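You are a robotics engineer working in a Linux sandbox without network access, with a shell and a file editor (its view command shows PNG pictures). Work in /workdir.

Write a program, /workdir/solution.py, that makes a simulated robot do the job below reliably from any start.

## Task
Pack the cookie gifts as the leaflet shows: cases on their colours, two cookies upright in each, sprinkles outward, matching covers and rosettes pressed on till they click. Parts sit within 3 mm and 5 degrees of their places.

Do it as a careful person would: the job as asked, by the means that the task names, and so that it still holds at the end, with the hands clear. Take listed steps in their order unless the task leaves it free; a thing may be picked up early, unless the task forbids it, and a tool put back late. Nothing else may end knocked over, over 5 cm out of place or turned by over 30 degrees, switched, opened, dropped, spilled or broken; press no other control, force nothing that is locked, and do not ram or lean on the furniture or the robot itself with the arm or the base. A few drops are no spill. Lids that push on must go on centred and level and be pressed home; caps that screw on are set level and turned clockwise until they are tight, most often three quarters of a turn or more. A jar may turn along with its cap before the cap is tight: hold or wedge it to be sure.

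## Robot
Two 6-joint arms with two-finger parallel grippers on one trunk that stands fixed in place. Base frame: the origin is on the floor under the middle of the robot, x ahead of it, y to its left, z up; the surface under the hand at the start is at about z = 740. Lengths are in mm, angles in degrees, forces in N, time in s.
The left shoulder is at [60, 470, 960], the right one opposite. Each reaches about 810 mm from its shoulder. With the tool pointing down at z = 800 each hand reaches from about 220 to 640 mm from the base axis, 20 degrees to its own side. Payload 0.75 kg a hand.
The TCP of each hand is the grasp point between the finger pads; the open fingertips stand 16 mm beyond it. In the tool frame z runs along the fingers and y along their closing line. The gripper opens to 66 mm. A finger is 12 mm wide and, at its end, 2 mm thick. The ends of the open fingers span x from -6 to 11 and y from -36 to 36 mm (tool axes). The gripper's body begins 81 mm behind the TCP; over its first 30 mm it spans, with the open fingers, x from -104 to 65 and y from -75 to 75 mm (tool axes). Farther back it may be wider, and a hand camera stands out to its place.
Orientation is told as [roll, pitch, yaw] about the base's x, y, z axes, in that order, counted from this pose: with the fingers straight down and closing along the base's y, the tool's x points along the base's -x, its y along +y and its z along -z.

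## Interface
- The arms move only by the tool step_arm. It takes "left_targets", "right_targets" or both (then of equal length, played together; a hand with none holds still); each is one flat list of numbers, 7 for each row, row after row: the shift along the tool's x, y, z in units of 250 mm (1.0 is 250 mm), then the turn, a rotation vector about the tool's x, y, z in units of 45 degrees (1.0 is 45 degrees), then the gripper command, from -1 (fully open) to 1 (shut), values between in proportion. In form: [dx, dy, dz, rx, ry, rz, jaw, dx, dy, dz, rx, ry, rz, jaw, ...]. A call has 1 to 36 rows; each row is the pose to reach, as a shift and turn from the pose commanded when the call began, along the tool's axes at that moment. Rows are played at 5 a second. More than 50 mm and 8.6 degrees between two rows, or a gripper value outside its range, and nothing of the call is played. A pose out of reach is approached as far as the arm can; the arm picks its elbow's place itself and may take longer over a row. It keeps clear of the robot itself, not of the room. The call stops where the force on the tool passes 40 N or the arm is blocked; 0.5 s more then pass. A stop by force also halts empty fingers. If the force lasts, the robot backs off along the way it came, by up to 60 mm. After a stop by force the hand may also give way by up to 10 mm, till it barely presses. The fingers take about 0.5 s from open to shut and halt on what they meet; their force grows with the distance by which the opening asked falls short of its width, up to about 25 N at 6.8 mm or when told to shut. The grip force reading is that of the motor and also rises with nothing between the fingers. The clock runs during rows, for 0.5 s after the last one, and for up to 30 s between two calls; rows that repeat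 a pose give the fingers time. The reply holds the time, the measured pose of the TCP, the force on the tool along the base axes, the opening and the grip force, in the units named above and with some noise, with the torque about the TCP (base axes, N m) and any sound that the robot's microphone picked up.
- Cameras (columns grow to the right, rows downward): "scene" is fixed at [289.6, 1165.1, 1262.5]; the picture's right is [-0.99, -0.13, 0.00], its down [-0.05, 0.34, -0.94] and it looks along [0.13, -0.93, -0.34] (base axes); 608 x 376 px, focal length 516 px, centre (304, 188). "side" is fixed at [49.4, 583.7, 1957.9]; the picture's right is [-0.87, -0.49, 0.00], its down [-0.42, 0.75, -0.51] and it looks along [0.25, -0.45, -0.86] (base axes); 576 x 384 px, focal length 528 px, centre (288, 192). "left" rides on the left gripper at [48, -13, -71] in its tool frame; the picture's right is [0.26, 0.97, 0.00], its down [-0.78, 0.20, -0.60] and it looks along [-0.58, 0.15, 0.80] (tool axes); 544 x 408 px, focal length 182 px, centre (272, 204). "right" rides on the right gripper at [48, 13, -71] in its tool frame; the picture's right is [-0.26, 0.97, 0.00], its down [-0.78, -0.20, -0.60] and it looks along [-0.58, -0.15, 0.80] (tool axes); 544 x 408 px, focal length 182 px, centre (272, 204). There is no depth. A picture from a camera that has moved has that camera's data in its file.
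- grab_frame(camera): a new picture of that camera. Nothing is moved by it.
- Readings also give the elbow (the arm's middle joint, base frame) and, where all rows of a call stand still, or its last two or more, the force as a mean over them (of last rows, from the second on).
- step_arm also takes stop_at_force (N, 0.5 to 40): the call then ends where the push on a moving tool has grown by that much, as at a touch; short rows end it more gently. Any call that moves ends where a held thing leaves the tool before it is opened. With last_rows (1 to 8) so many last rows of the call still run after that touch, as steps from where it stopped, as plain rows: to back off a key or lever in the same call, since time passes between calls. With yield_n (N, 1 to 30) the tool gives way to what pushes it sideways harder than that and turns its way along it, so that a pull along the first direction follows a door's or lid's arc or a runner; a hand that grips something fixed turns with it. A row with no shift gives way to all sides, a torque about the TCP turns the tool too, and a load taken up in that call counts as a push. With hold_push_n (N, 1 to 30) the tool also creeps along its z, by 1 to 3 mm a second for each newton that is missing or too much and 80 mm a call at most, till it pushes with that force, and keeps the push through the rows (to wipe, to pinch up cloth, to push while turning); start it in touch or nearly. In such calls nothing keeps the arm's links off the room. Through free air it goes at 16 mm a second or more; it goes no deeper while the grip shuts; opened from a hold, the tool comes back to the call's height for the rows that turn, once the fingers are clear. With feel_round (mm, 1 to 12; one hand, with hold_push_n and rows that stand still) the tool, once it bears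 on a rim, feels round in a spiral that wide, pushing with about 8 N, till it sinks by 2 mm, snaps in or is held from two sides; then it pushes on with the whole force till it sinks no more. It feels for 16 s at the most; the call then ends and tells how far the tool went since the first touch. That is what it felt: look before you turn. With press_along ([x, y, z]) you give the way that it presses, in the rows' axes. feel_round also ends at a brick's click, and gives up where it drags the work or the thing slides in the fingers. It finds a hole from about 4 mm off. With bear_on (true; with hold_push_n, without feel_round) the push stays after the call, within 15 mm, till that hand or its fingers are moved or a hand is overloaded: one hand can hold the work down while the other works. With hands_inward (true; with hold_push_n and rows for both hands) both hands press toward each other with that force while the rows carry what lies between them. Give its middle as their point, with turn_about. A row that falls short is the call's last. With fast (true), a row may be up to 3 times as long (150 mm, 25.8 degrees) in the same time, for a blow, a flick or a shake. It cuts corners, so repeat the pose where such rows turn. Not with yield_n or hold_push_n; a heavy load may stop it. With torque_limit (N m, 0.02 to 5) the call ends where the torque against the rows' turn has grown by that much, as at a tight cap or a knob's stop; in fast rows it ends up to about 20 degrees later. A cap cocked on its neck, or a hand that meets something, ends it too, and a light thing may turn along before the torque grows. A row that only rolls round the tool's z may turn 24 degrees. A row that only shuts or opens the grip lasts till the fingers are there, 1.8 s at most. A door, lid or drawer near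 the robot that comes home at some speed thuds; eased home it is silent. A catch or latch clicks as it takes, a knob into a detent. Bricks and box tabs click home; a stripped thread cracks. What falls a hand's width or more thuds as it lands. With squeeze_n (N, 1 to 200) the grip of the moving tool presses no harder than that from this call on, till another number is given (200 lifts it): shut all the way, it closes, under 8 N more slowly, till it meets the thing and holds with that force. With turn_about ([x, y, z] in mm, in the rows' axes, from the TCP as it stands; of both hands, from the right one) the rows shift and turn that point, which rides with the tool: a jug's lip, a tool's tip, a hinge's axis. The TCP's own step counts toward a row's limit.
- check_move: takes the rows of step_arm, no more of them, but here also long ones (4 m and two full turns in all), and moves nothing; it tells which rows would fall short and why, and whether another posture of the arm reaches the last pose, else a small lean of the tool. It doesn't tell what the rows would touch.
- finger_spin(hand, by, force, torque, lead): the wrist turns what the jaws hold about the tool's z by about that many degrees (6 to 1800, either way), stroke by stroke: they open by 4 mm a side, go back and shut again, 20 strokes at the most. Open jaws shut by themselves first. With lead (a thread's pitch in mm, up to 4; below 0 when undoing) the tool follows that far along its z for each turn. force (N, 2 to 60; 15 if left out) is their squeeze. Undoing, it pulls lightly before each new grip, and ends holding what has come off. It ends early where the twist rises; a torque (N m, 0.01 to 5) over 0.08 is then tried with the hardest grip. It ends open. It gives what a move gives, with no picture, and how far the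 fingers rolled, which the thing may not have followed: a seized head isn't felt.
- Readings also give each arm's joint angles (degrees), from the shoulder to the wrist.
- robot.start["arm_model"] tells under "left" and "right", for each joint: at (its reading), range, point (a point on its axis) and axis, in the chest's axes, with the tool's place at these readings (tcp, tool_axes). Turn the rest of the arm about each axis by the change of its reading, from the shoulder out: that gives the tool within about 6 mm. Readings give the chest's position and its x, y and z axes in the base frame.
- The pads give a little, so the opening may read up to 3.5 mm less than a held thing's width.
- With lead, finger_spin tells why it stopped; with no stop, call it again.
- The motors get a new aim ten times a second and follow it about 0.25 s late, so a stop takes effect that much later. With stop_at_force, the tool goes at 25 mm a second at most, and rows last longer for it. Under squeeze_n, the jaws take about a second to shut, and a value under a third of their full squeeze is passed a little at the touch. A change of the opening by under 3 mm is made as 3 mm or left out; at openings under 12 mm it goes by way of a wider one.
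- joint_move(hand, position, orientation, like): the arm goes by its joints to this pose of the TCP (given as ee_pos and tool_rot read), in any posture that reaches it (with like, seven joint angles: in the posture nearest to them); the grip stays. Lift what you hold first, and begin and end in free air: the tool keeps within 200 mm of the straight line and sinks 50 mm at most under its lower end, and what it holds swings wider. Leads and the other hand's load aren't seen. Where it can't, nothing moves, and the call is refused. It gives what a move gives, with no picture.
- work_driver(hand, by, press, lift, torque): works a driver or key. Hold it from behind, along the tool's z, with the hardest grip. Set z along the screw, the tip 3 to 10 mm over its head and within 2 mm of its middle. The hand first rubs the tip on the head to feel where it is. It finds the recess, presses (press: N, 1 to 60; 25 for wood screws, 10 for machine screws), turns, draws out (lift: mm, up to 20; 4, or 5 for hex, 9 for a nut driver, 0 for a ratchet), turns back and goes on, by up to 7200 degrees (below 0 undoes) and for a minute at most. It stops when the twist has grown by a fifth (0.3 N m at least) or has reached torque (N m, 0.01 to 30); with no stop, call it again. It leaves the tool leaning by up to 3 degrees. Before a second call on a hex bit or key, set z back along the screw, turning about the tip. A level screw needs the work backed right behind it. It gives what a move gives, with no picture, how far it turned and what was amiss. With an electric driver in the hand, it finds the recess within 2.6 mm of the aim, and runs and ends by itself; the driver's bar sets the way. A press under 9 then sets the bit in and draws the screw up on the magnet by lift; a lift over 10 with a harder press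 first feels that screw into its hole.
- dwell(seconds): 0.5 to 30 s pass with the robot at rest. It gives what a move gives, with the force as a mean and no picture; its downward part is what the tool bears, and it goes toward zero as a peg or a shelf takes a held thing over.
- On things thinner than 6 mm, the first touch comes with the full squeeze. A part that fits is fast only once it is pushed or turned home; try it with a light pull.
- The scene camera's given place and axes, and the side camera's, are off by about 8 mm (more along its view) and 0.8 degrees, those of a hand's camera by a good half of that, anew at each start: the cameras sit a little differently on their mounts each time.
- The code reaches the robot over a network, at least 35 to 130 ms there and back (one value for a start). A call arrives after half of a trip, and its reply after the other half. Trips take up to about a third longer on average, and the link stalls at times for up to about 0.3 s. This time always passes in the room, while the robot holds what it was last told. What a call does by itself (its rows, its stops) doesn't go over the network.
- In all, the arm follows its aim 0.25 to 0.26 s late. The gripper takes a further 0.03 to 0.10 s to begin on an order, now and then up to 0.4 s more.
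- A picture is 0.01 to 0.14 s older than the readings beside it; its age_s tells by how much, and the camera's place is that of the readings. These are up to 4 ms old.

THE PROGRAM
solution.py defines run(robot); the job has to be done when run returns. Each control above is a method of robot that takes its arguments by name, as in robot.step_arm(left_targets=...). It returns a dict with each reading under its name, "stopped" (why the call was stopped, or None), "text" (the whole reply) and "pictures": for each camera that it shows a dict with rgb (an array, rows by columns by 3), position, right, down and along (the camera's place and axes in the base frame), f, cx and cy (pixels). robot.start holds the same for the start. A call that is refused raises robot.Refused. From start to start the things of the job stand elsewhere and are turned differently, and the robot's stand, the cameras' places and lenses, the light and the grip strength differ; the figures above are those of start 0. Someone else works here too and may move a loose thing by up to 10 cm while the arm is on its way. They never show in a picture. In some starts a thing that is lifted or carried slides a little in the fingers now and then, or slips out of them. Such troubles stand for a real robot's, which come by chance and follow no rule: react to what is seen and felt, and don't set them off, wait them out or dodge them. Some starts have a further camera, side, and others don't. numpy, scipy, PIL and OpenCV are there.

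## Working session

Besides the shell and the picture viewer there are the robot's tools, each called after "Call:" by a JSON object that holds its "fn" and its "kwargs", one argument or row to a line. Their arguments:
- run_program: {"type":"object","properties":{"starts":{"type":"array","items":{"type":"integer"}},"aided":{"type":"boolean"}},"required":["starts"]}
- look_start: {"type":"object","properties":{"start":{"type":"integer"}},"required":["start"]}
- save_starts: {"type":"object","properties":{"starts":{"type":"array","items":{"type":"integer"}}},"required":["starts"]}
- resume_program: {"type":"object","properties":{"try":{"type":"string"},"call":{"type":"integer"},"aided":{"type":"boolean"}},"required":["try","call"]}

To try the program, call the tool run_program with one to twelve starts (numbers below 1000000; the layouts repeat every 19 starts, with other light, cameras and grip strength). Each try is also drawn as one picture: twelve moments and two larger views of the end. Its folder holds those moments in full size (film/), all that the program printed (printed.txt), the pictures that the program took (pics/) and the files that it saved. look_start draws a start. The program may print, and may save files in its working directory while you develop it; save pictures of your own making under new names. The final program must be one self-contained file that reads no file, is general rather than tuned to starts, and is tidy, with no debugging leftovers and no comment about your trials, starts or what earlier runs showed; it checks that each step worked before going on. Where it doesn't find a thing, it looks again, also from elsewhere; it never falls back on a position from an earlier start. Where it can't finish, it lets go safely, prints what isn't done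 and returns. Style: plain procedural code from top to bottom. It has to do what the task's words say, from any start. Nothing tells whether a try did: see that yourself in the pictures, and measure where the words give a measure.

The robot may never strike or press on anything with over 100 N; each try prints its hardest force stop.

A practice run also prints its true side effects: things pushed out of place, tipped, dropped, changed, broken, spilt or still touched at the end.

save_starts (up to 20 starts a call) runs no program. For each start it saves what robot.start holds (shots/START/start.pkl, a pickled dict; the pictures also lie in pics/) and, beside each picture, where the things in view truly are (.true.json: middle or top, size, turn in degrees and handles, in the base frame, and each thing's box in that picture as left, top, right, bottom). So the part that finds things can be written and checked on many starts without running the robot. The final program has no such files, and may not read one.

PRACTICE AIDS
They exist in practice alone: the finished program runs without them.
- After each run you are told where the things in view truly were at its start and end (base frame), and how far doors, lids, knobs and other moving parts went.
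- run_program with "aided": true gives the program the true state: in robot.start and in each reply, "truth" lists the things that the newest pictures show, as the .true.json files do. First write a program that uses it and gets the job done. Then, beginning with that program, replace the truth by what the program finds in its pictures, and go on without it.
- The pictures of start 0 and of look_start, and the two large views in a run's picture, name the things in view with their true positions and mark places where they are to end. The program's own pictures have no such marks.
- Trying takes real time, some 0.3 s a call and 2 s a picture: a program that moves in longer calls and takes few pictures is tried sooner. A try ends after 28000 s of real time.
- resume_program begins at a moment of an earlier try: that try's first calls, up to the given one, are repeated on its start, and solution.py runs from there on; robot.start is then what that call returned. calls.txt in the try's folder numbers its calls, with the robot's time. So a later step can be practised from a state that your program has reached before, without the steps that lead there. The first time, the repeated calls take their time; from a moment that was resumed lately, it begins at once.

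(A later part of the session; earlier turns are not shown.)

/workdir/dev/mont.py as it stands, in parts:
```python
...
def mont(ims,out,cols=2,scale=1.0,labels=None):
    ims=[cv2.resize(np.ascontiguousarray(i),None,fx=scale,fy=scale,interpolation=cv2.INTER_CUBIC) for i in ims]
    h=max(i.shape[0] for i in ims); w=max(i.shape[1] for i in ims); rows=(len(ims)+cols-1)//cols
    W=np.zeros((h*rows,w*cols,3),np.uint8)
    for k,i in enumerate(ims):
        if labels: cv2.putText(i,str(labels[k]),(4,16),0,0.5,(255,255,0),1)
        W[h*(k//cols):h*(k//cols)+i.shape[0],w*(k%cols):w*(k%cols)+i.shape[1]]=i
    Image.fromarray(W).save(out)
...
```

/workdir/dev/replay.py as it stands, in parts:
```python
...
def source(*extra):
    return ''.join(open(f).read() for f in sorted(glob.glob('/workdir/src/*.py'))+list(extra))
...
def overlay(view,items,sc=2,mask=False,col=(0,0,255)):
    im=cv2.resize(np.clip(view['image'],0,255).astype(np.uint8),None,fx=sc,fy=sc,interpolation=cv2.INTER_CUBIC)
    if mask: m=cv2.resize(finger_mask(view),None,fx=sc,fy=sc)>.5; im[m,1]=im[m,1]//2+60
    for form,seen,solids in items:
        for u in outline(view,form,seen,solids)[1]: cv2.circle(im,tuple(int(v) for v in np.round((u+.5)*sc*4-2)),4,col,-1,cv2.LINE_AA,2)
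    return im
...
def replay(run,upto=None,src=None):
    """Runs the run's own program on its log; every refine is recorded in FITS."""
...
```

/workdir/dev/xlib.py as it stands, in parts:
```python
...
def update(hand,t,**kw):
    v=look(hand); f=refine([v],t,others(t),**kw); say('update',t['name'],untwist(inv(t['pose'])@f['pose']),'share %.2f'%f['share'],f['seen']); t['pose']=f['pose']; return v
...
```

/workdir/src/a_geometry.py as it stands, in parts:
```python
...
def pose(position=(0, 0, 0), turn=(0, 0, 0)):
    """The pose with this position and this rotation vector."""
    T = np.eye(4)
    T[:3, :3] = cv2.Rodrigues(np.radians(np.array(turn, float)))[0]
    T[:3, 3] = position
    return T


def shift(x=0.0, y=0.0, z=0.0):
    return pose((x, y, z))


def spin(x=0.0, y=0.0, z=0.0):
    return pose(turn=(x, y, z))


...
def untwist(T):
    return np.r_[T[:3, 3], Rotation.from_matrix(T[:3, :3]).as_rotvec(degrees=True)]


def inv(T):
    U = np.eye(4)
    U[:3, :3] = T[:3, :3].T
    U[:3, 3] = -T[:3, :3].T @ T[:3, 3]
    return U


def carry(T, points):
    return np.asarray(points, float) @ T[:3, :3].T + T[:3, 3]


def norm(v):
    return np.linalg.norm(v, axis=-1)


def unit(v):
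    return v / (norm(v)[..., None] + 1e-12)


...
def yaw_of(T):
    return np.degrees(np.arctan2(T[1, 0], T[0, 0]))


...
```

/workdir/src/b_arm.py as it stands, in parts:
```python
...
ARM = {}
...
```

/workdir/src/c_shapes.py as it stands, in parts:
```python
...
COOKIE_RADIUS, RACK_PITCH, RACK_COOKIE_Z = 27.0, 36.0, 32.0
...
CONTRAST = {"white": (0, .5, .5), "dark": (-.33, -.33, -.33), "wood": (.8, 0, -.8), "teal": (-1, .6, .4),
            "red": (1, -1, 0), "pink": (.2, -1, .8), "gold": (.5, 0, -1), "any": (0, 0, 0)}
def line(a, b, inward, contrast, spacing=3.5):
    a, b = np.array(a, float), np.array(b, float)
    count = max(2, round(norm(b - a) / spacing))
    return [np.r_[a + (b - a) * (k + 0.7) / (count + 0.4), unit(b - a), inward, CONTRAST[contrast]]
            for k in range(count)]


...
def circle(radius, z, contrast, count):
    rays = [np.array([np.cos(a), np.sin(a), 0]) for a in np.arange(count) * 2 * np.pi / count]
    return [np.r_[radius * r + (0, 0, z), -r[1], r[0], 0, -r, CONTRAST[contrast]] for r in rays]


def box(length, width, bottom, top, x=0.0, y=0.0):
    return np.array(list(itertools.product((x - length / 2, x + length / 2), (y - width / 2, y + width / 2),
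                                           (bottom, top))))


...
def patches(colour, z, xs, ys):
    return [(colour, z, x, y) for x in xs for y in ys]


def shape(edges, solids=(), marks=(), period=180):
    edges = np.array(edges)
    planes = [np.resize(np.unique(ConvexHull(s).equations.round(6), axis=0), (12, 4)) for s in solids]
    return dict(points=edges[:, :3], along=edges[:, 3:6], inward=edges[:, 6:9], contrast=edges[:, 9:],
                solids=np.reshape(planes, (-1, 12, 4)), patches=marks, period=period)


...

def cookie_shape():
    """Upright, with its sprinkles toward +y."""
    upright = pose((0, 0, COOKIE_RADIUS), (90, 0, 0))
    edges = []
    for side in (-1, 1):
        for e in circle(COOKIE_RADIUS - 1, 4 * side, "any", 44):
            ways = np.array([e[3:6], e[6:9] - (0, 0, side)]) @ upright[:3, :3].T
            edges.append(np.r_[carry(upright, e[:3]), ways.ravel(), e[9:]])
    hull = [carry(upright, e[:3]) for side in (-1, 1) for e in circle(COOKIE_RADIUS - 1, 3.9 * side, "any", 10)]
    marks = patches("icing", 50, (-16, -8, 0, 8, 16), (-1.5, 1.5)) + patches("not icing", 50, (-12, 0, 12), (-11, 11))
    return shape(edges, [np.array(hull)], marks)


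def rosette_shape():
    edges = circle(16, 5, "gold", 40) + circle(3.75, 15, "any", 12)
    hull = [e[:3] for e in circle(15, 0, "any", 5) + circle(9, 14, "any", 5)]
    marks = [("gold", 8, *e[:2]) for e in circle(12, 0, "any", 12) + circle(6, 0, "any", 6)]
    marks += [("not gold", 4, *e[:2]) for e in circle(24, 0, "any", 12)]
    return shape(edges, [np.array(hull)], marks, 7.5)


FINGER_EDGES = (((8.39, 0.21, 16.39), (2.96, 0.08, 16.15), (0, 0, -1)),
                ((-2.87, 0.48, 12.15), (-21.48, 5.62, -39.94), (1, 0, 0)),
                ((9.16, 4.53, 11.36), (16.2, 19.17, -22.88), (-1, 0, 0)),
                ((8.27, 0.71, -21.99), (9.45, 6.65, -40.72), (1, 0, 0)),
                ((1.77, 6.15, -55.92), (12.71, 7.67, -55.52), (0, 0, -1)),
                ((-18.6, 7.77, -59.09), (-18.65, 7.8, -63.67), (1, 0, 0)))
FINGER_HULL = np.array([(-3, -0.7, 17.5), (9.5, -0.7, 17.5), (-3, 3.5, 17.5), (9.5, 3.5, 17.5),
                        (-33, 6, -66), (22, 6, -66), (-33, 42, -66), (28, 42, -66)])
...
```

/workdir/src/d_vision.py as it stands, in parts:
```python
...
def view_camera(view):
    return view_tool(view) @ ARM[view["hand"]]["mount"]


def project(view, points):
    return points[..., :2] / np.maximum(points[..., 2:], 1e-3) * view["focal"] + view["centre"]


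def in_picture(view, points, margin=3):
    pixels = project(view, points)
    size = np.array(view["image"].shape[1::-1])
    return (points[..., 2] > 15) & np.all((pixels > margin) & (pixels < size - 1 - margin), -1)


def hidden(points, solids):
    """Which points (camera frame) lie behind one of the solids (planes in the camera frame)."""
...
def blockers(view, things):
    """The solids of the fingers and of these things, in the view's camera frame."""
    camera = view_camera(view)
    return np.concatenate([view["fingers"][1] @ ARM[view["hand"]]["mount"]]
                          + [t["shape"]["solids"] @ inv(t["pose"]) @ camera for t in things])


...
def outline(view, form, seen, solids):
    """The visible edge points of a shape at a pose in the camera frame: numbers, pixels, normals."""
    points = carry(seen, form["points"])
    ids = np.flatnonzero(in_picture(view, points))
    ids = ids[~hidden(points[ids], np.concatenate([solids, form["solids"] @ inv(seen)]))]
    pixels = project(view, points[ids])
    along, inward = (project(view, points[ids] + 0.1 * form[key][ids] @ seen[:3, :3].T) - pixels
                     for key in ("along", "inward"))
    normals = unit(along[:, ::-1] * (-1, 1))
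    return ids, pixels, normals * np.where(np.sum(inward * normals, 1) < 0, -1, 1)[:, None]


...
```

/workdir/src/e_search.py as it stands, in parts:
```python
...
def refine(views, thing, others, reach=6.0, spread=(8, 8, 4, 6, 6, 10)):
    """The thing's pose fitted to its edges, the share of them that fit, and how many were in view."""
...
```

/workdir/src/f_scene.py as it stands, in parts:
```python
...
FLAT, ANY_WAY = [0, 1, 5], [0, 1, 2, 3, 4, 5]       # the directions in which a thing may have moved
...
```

View /workdir/tmp/a.png

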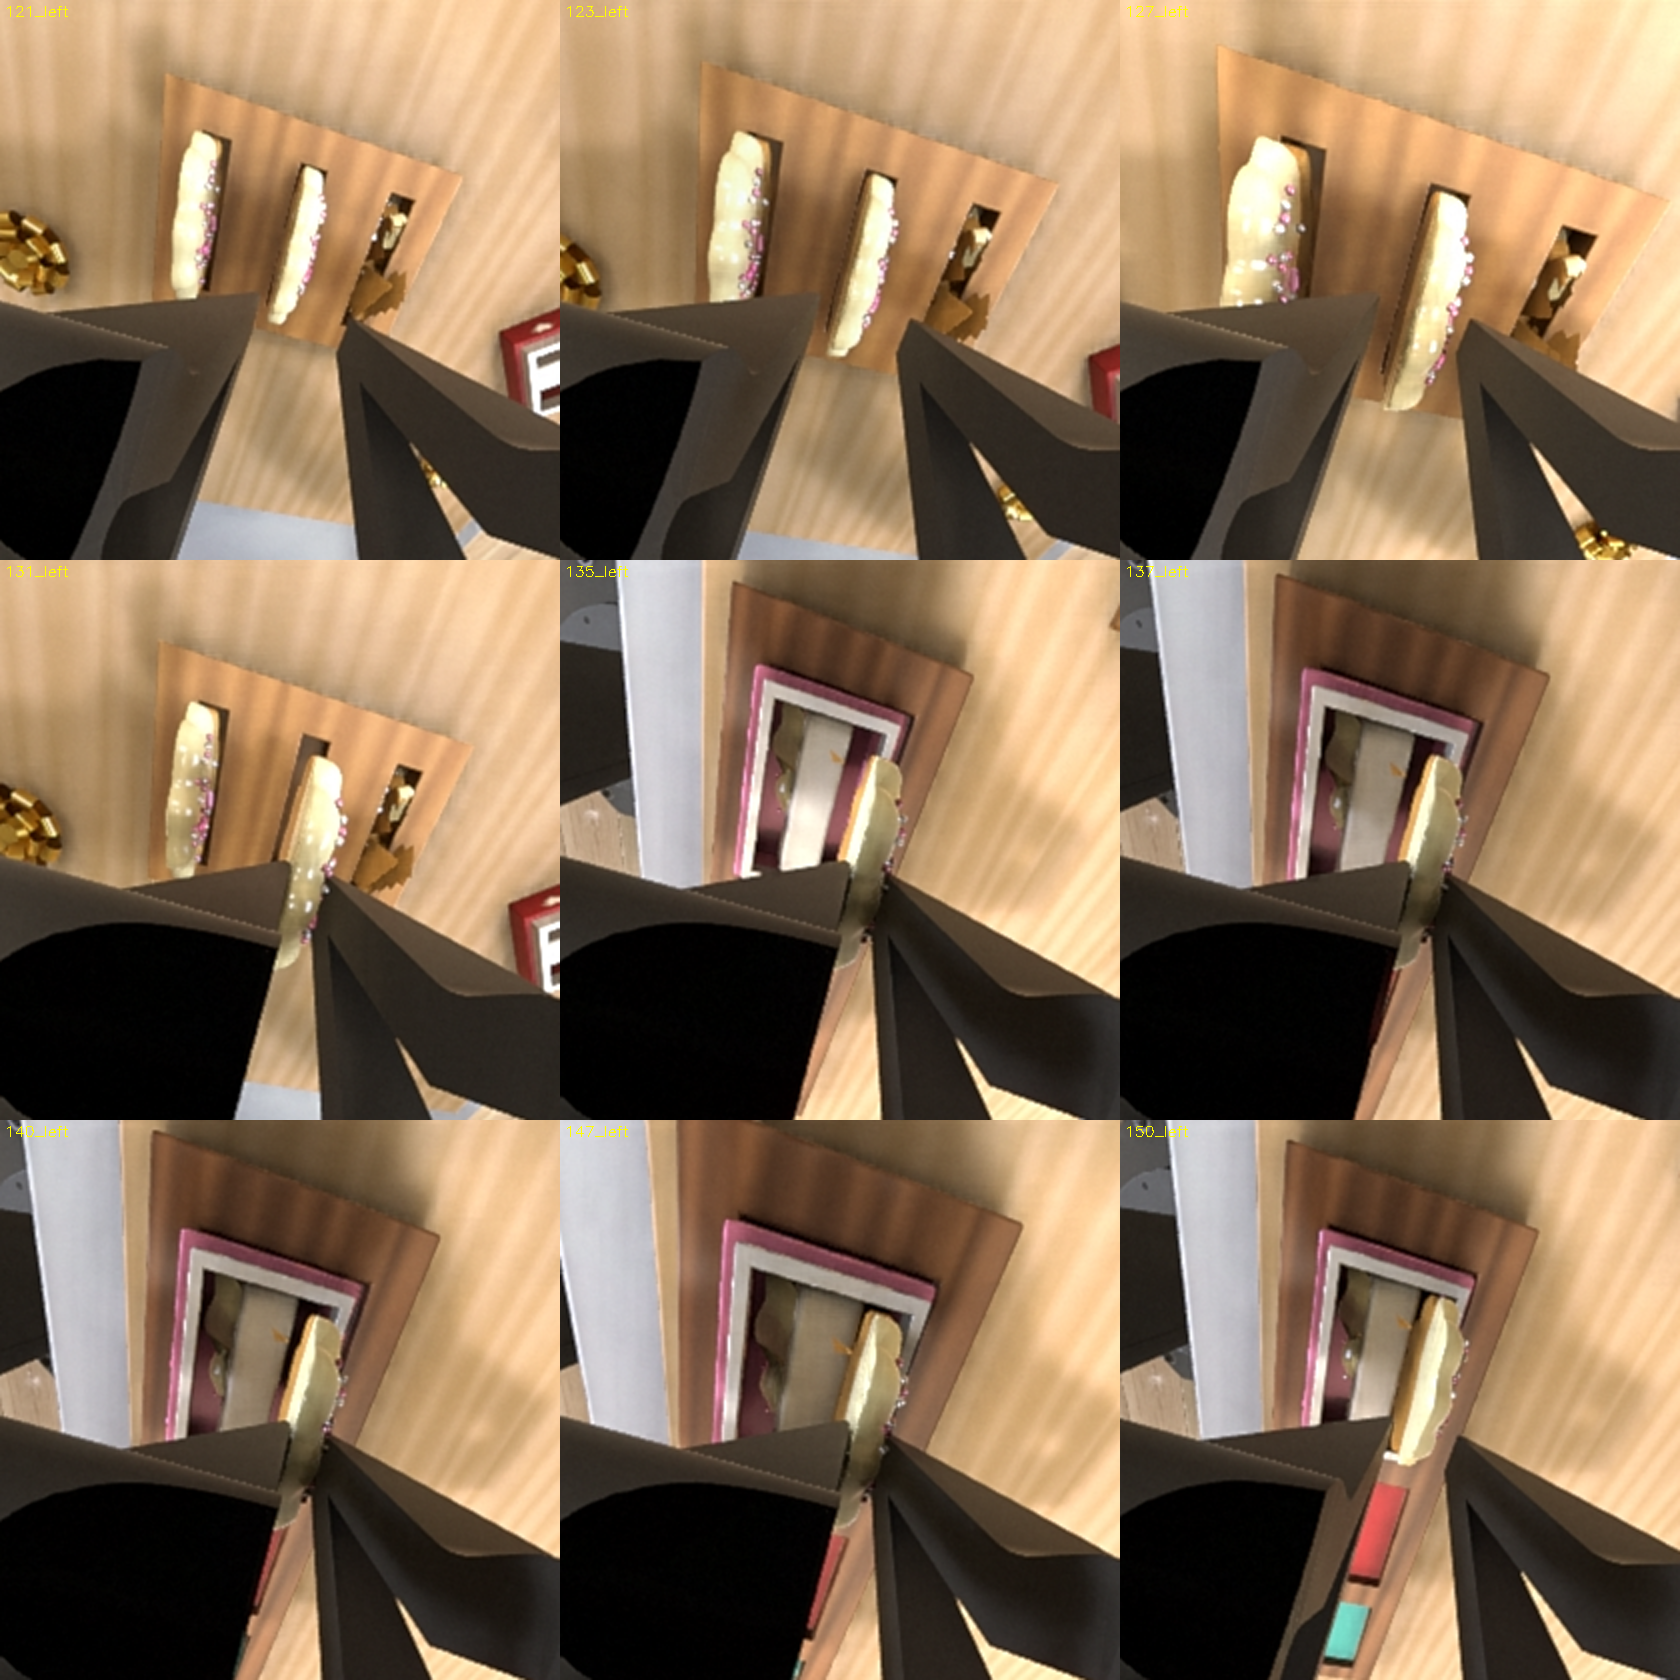

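```bash
cd /workdir && python - <<'E'
import re
p='src/c_shapes.py'; s=open(p).read()
a=s.index('def cookie_shape'); b=s.index('FINGER_EDGES =')
s=s[:a]+'''def cookie_shape():
    """Upright, with its sprinkles toward +y."""
    edges, hull = [], []
    for around in np.arange(0, 360, 5.0):
        rim = pose((0, 0, COOKIE_RADIUS), (0, around, 0)) @ pose((COOKIE_RADIUS - 3.5, 0, 0), (90, 0, 0))
        edges += rounded(rim @ shift(z=-0.8), 3.5, range(-90, 0, 15), "any")
        edges += rounded(rim @ shift(z=0.6), 3.5, range(0, 91, 15), "any")
        if around % 36 < 5:
            hull += list(carry(rim, [(1, 0, 2.5), (1, 0, -2.5)]))
    marks = patches("icing", 50, (-16, -8, 0, 8, 16), (-1.5, 1.5)) + patches("not icing", 50, (-12, 0, 12), (-11, 11))
    return shape(edges, [np.array(hull)], marks)


def rosette_shape(r=14.2, z=7.3, radius=3.4):
    edges = circle(4, 14, "any", 14)
    for turn in range(0, 360, 45):
        for y in (-2.8, -0.9, 0.9, 2.8):
            edges += rounded(spin(z=turn) @ shift(r, y, z), radius, range(-60, 61, 10), "gold")
        for s in (-1, 1):
            ends = carry(spin(z=turn), [(r, 3.75 * s, z), (r + radius, 3.75 * s, z), (0, -s, 0)])
            edges += line(*ends, "gold")
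    hull = [e[:3] for e in circle(14, 0, "any", 5) + circle(12, 13.5, "any", 5)]
    marks = [("gold", 8, *e[:2]) for e in circle(12, 0, "any", 12) + circle(7, 0, "any", 6)]
    marks += [("not gold", 4, *e[:2]) for e in circle(24, 0, "any", 12)]
    return shape(edges, [np.array(hull)], marks, 45)


'''+s[b:]
s=s.replace('''def box(length''','''def rounded(place, radius, angles, contrast):
    """Points of a surface that curves about the place's y; they are edges only where seen at a graze."""
    rays = [(place @ spin(y=-angle))[:3, 0] for angle in angles]
    return [np.r_[place[:3, 3] + radius * ray, 0, 0, 0, -ray, CONTRAST[contrast]] for ray in rays]


def box(length''')
open(p,'w').write(s)
p='src/d_vision.py'; s=open(p).read()
a=s.index('    points = carry(seen, form["points"])\n    ids = np.flatnonzero'); b=s.index('    normals = unit(along[:, ::-1]')
s=s[:a]+'''    points = carry(seen, form["points"])
    along, inward = form["along"] @ seen[:3, :3].T, form["inward"] @ seen[:3, :3].T
    smooth = ~along.any(1)
    along[smooth] = np.cross(inward[smooth], unit(points[smooth]))
    ids = np.flatnonzero(in_picture(view, points) & (~smooth | (abs(np.sum(inward * unit(points), 1)) < 0.09)))
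    ids = ids[~hidden(points[ids], np.concatenate([solids, form["solids"] @ inv(seen)]))]
    pixels = project(view, points[ids])
    along, inward = (project(view, points[ids] + 0.1 * way[ids]) - pixels for way in (along, inward))
'''+s[b:]
open(p,'w').write(s)
E
cat > tmp/ro2.py <<'E'
exec(open('/workdir/dev/replay.py').read()); exec(source())
vs,A,P=pickle.load(open('tmp/ro.pkl','rb')); ARM.update(A)
V=[vs[k] for k in(5,6,7,8)]
P0=shift(-1,1)@P@spin(z=24-yaw_of(P)); res=[]
for r in(13.4,14.2,15,15.8):
  for z in(6,7.3,8.5):
    for R in(17.2,17.8,18.3):
        t=dict(shape=rosette_shape(r,z,R-r),pose=P0,free=FLAT); f=refine(V,t,[],3)
        one=[refine([v],dict(t,pose=f['pose']),[],3) for v in V]
        res.append((round(f['share'],3),r,z,R,np.round(f['pose'][:2,3],1).tolist(),round(yaw_of(f['pose']),1),np.round([norm(o['pose'][:2,3]-f['pose'][:2,3]) for o in one],1).tolist()))
for x in sorted(res)[-7:]: print(x)
_,r,z,R=max(res)[:4]; t=dict(shape=rosette_shape(r,z,R-r),pose=P0,free=FLAT); t['pose']=refine(V,t,[],3)['pose']
ims=[]
for v in vs:
    tt=dict(t)
    f=refine([v],dict(tt,free=ANY_WAY if v is vs[3] or v is vs[4] else FLAT,pose=shift(z=41)@t['pose'] if v is vs[4] else t['pose']),[],4); print(untwist(inv(t['pose'])@f['pose']),'%.2f'%f['share'],f['seen'],f['doubt'])
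    ims.append(overlay(v,[(t['shape'],inv(view_camera(v))@f['pose'],blockers(v,[]))],3.4)[340:780,700:1180])
mont(ims,'tmp/a.png',3)
E
python tmp/ro2.py
```

```text
(np.float64(0.672), 13.4, 7.3, 17.8, [336.8, 344.7], np.float64(23.6), [0.2, 0.2, 0.1, 1.1])
(np.float64(0.679), 15.8, 8.5, 18.3, [336.9, 344.9], np.float64(23.9), [0.2, 0.0, 0.1, 1.3])
(np.float64(0.686), 14.2, 7.3, 18.3, [336.6, 344.7], np.float64(23.5), [0.0, 0.3, 0.1, 0.5])
(np.float64(0.7), 15.8, 7.3, 18.3, [336.6, 344.7], np.float64(24.0), [0.3, 0.3, 0.0, 0.6])
(np.float64(0.707), 15, 7.3, 18.3, [336.6, 344.7], np.float64(23.8), [0.1, 0.3, 0.0, 0.5])
(np.float64(0.707), 15, 8.5, 17.8, [336.7, 344.8], np.float64(23.8), [0.1, 0.1, 0.2, 1.5])
(np.float64(0.731), 15.8, 8.5, 17.8, [336.7, 344.8], np.float64(23.8), [0.1, 0.1, 0.2, 1.5])
[ 0.07 -1.75  0.    0.    0.    1.06] 0.98 82 [0.17 0.16 0.81]
[-0.06 -1.53  0.    0.    0.    0.75] 0.85 89 [0.15 0.13 0.74]
[ 0.24 -1.76  0.    0.    0.   -0.01] 0.76 78 [0.15 0.14 0.7 ]
[ 0.44 -2.36  1.45  0.99 -1.98 -0.92] 0.74 65 [0.72 0.31 0.8  1.79 1.76 0.77]
[ 0.34 -1.27 41.71  1.73 -3.33 -0.6 ] 0.77 71 [0.66 0.33 0.81 1.7  1.65 0.75]
[-0.    0.09  0.    0.    0.   -0.3 ] 0.73 78 [0.15 0.14 0.74]
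[0.11 0.05 0.   0.   0.   0.27] 0.90 78 [0.15 0.13 0.64]
[ 0.1  -0.17  0.    0.    0.    0.25] 0.96 78 [0.19 0.16 0.76]
[-0.27 -1.48  0.    0.    0.    0.01] 0.59 93 [0.16 0.25 0.97]
```

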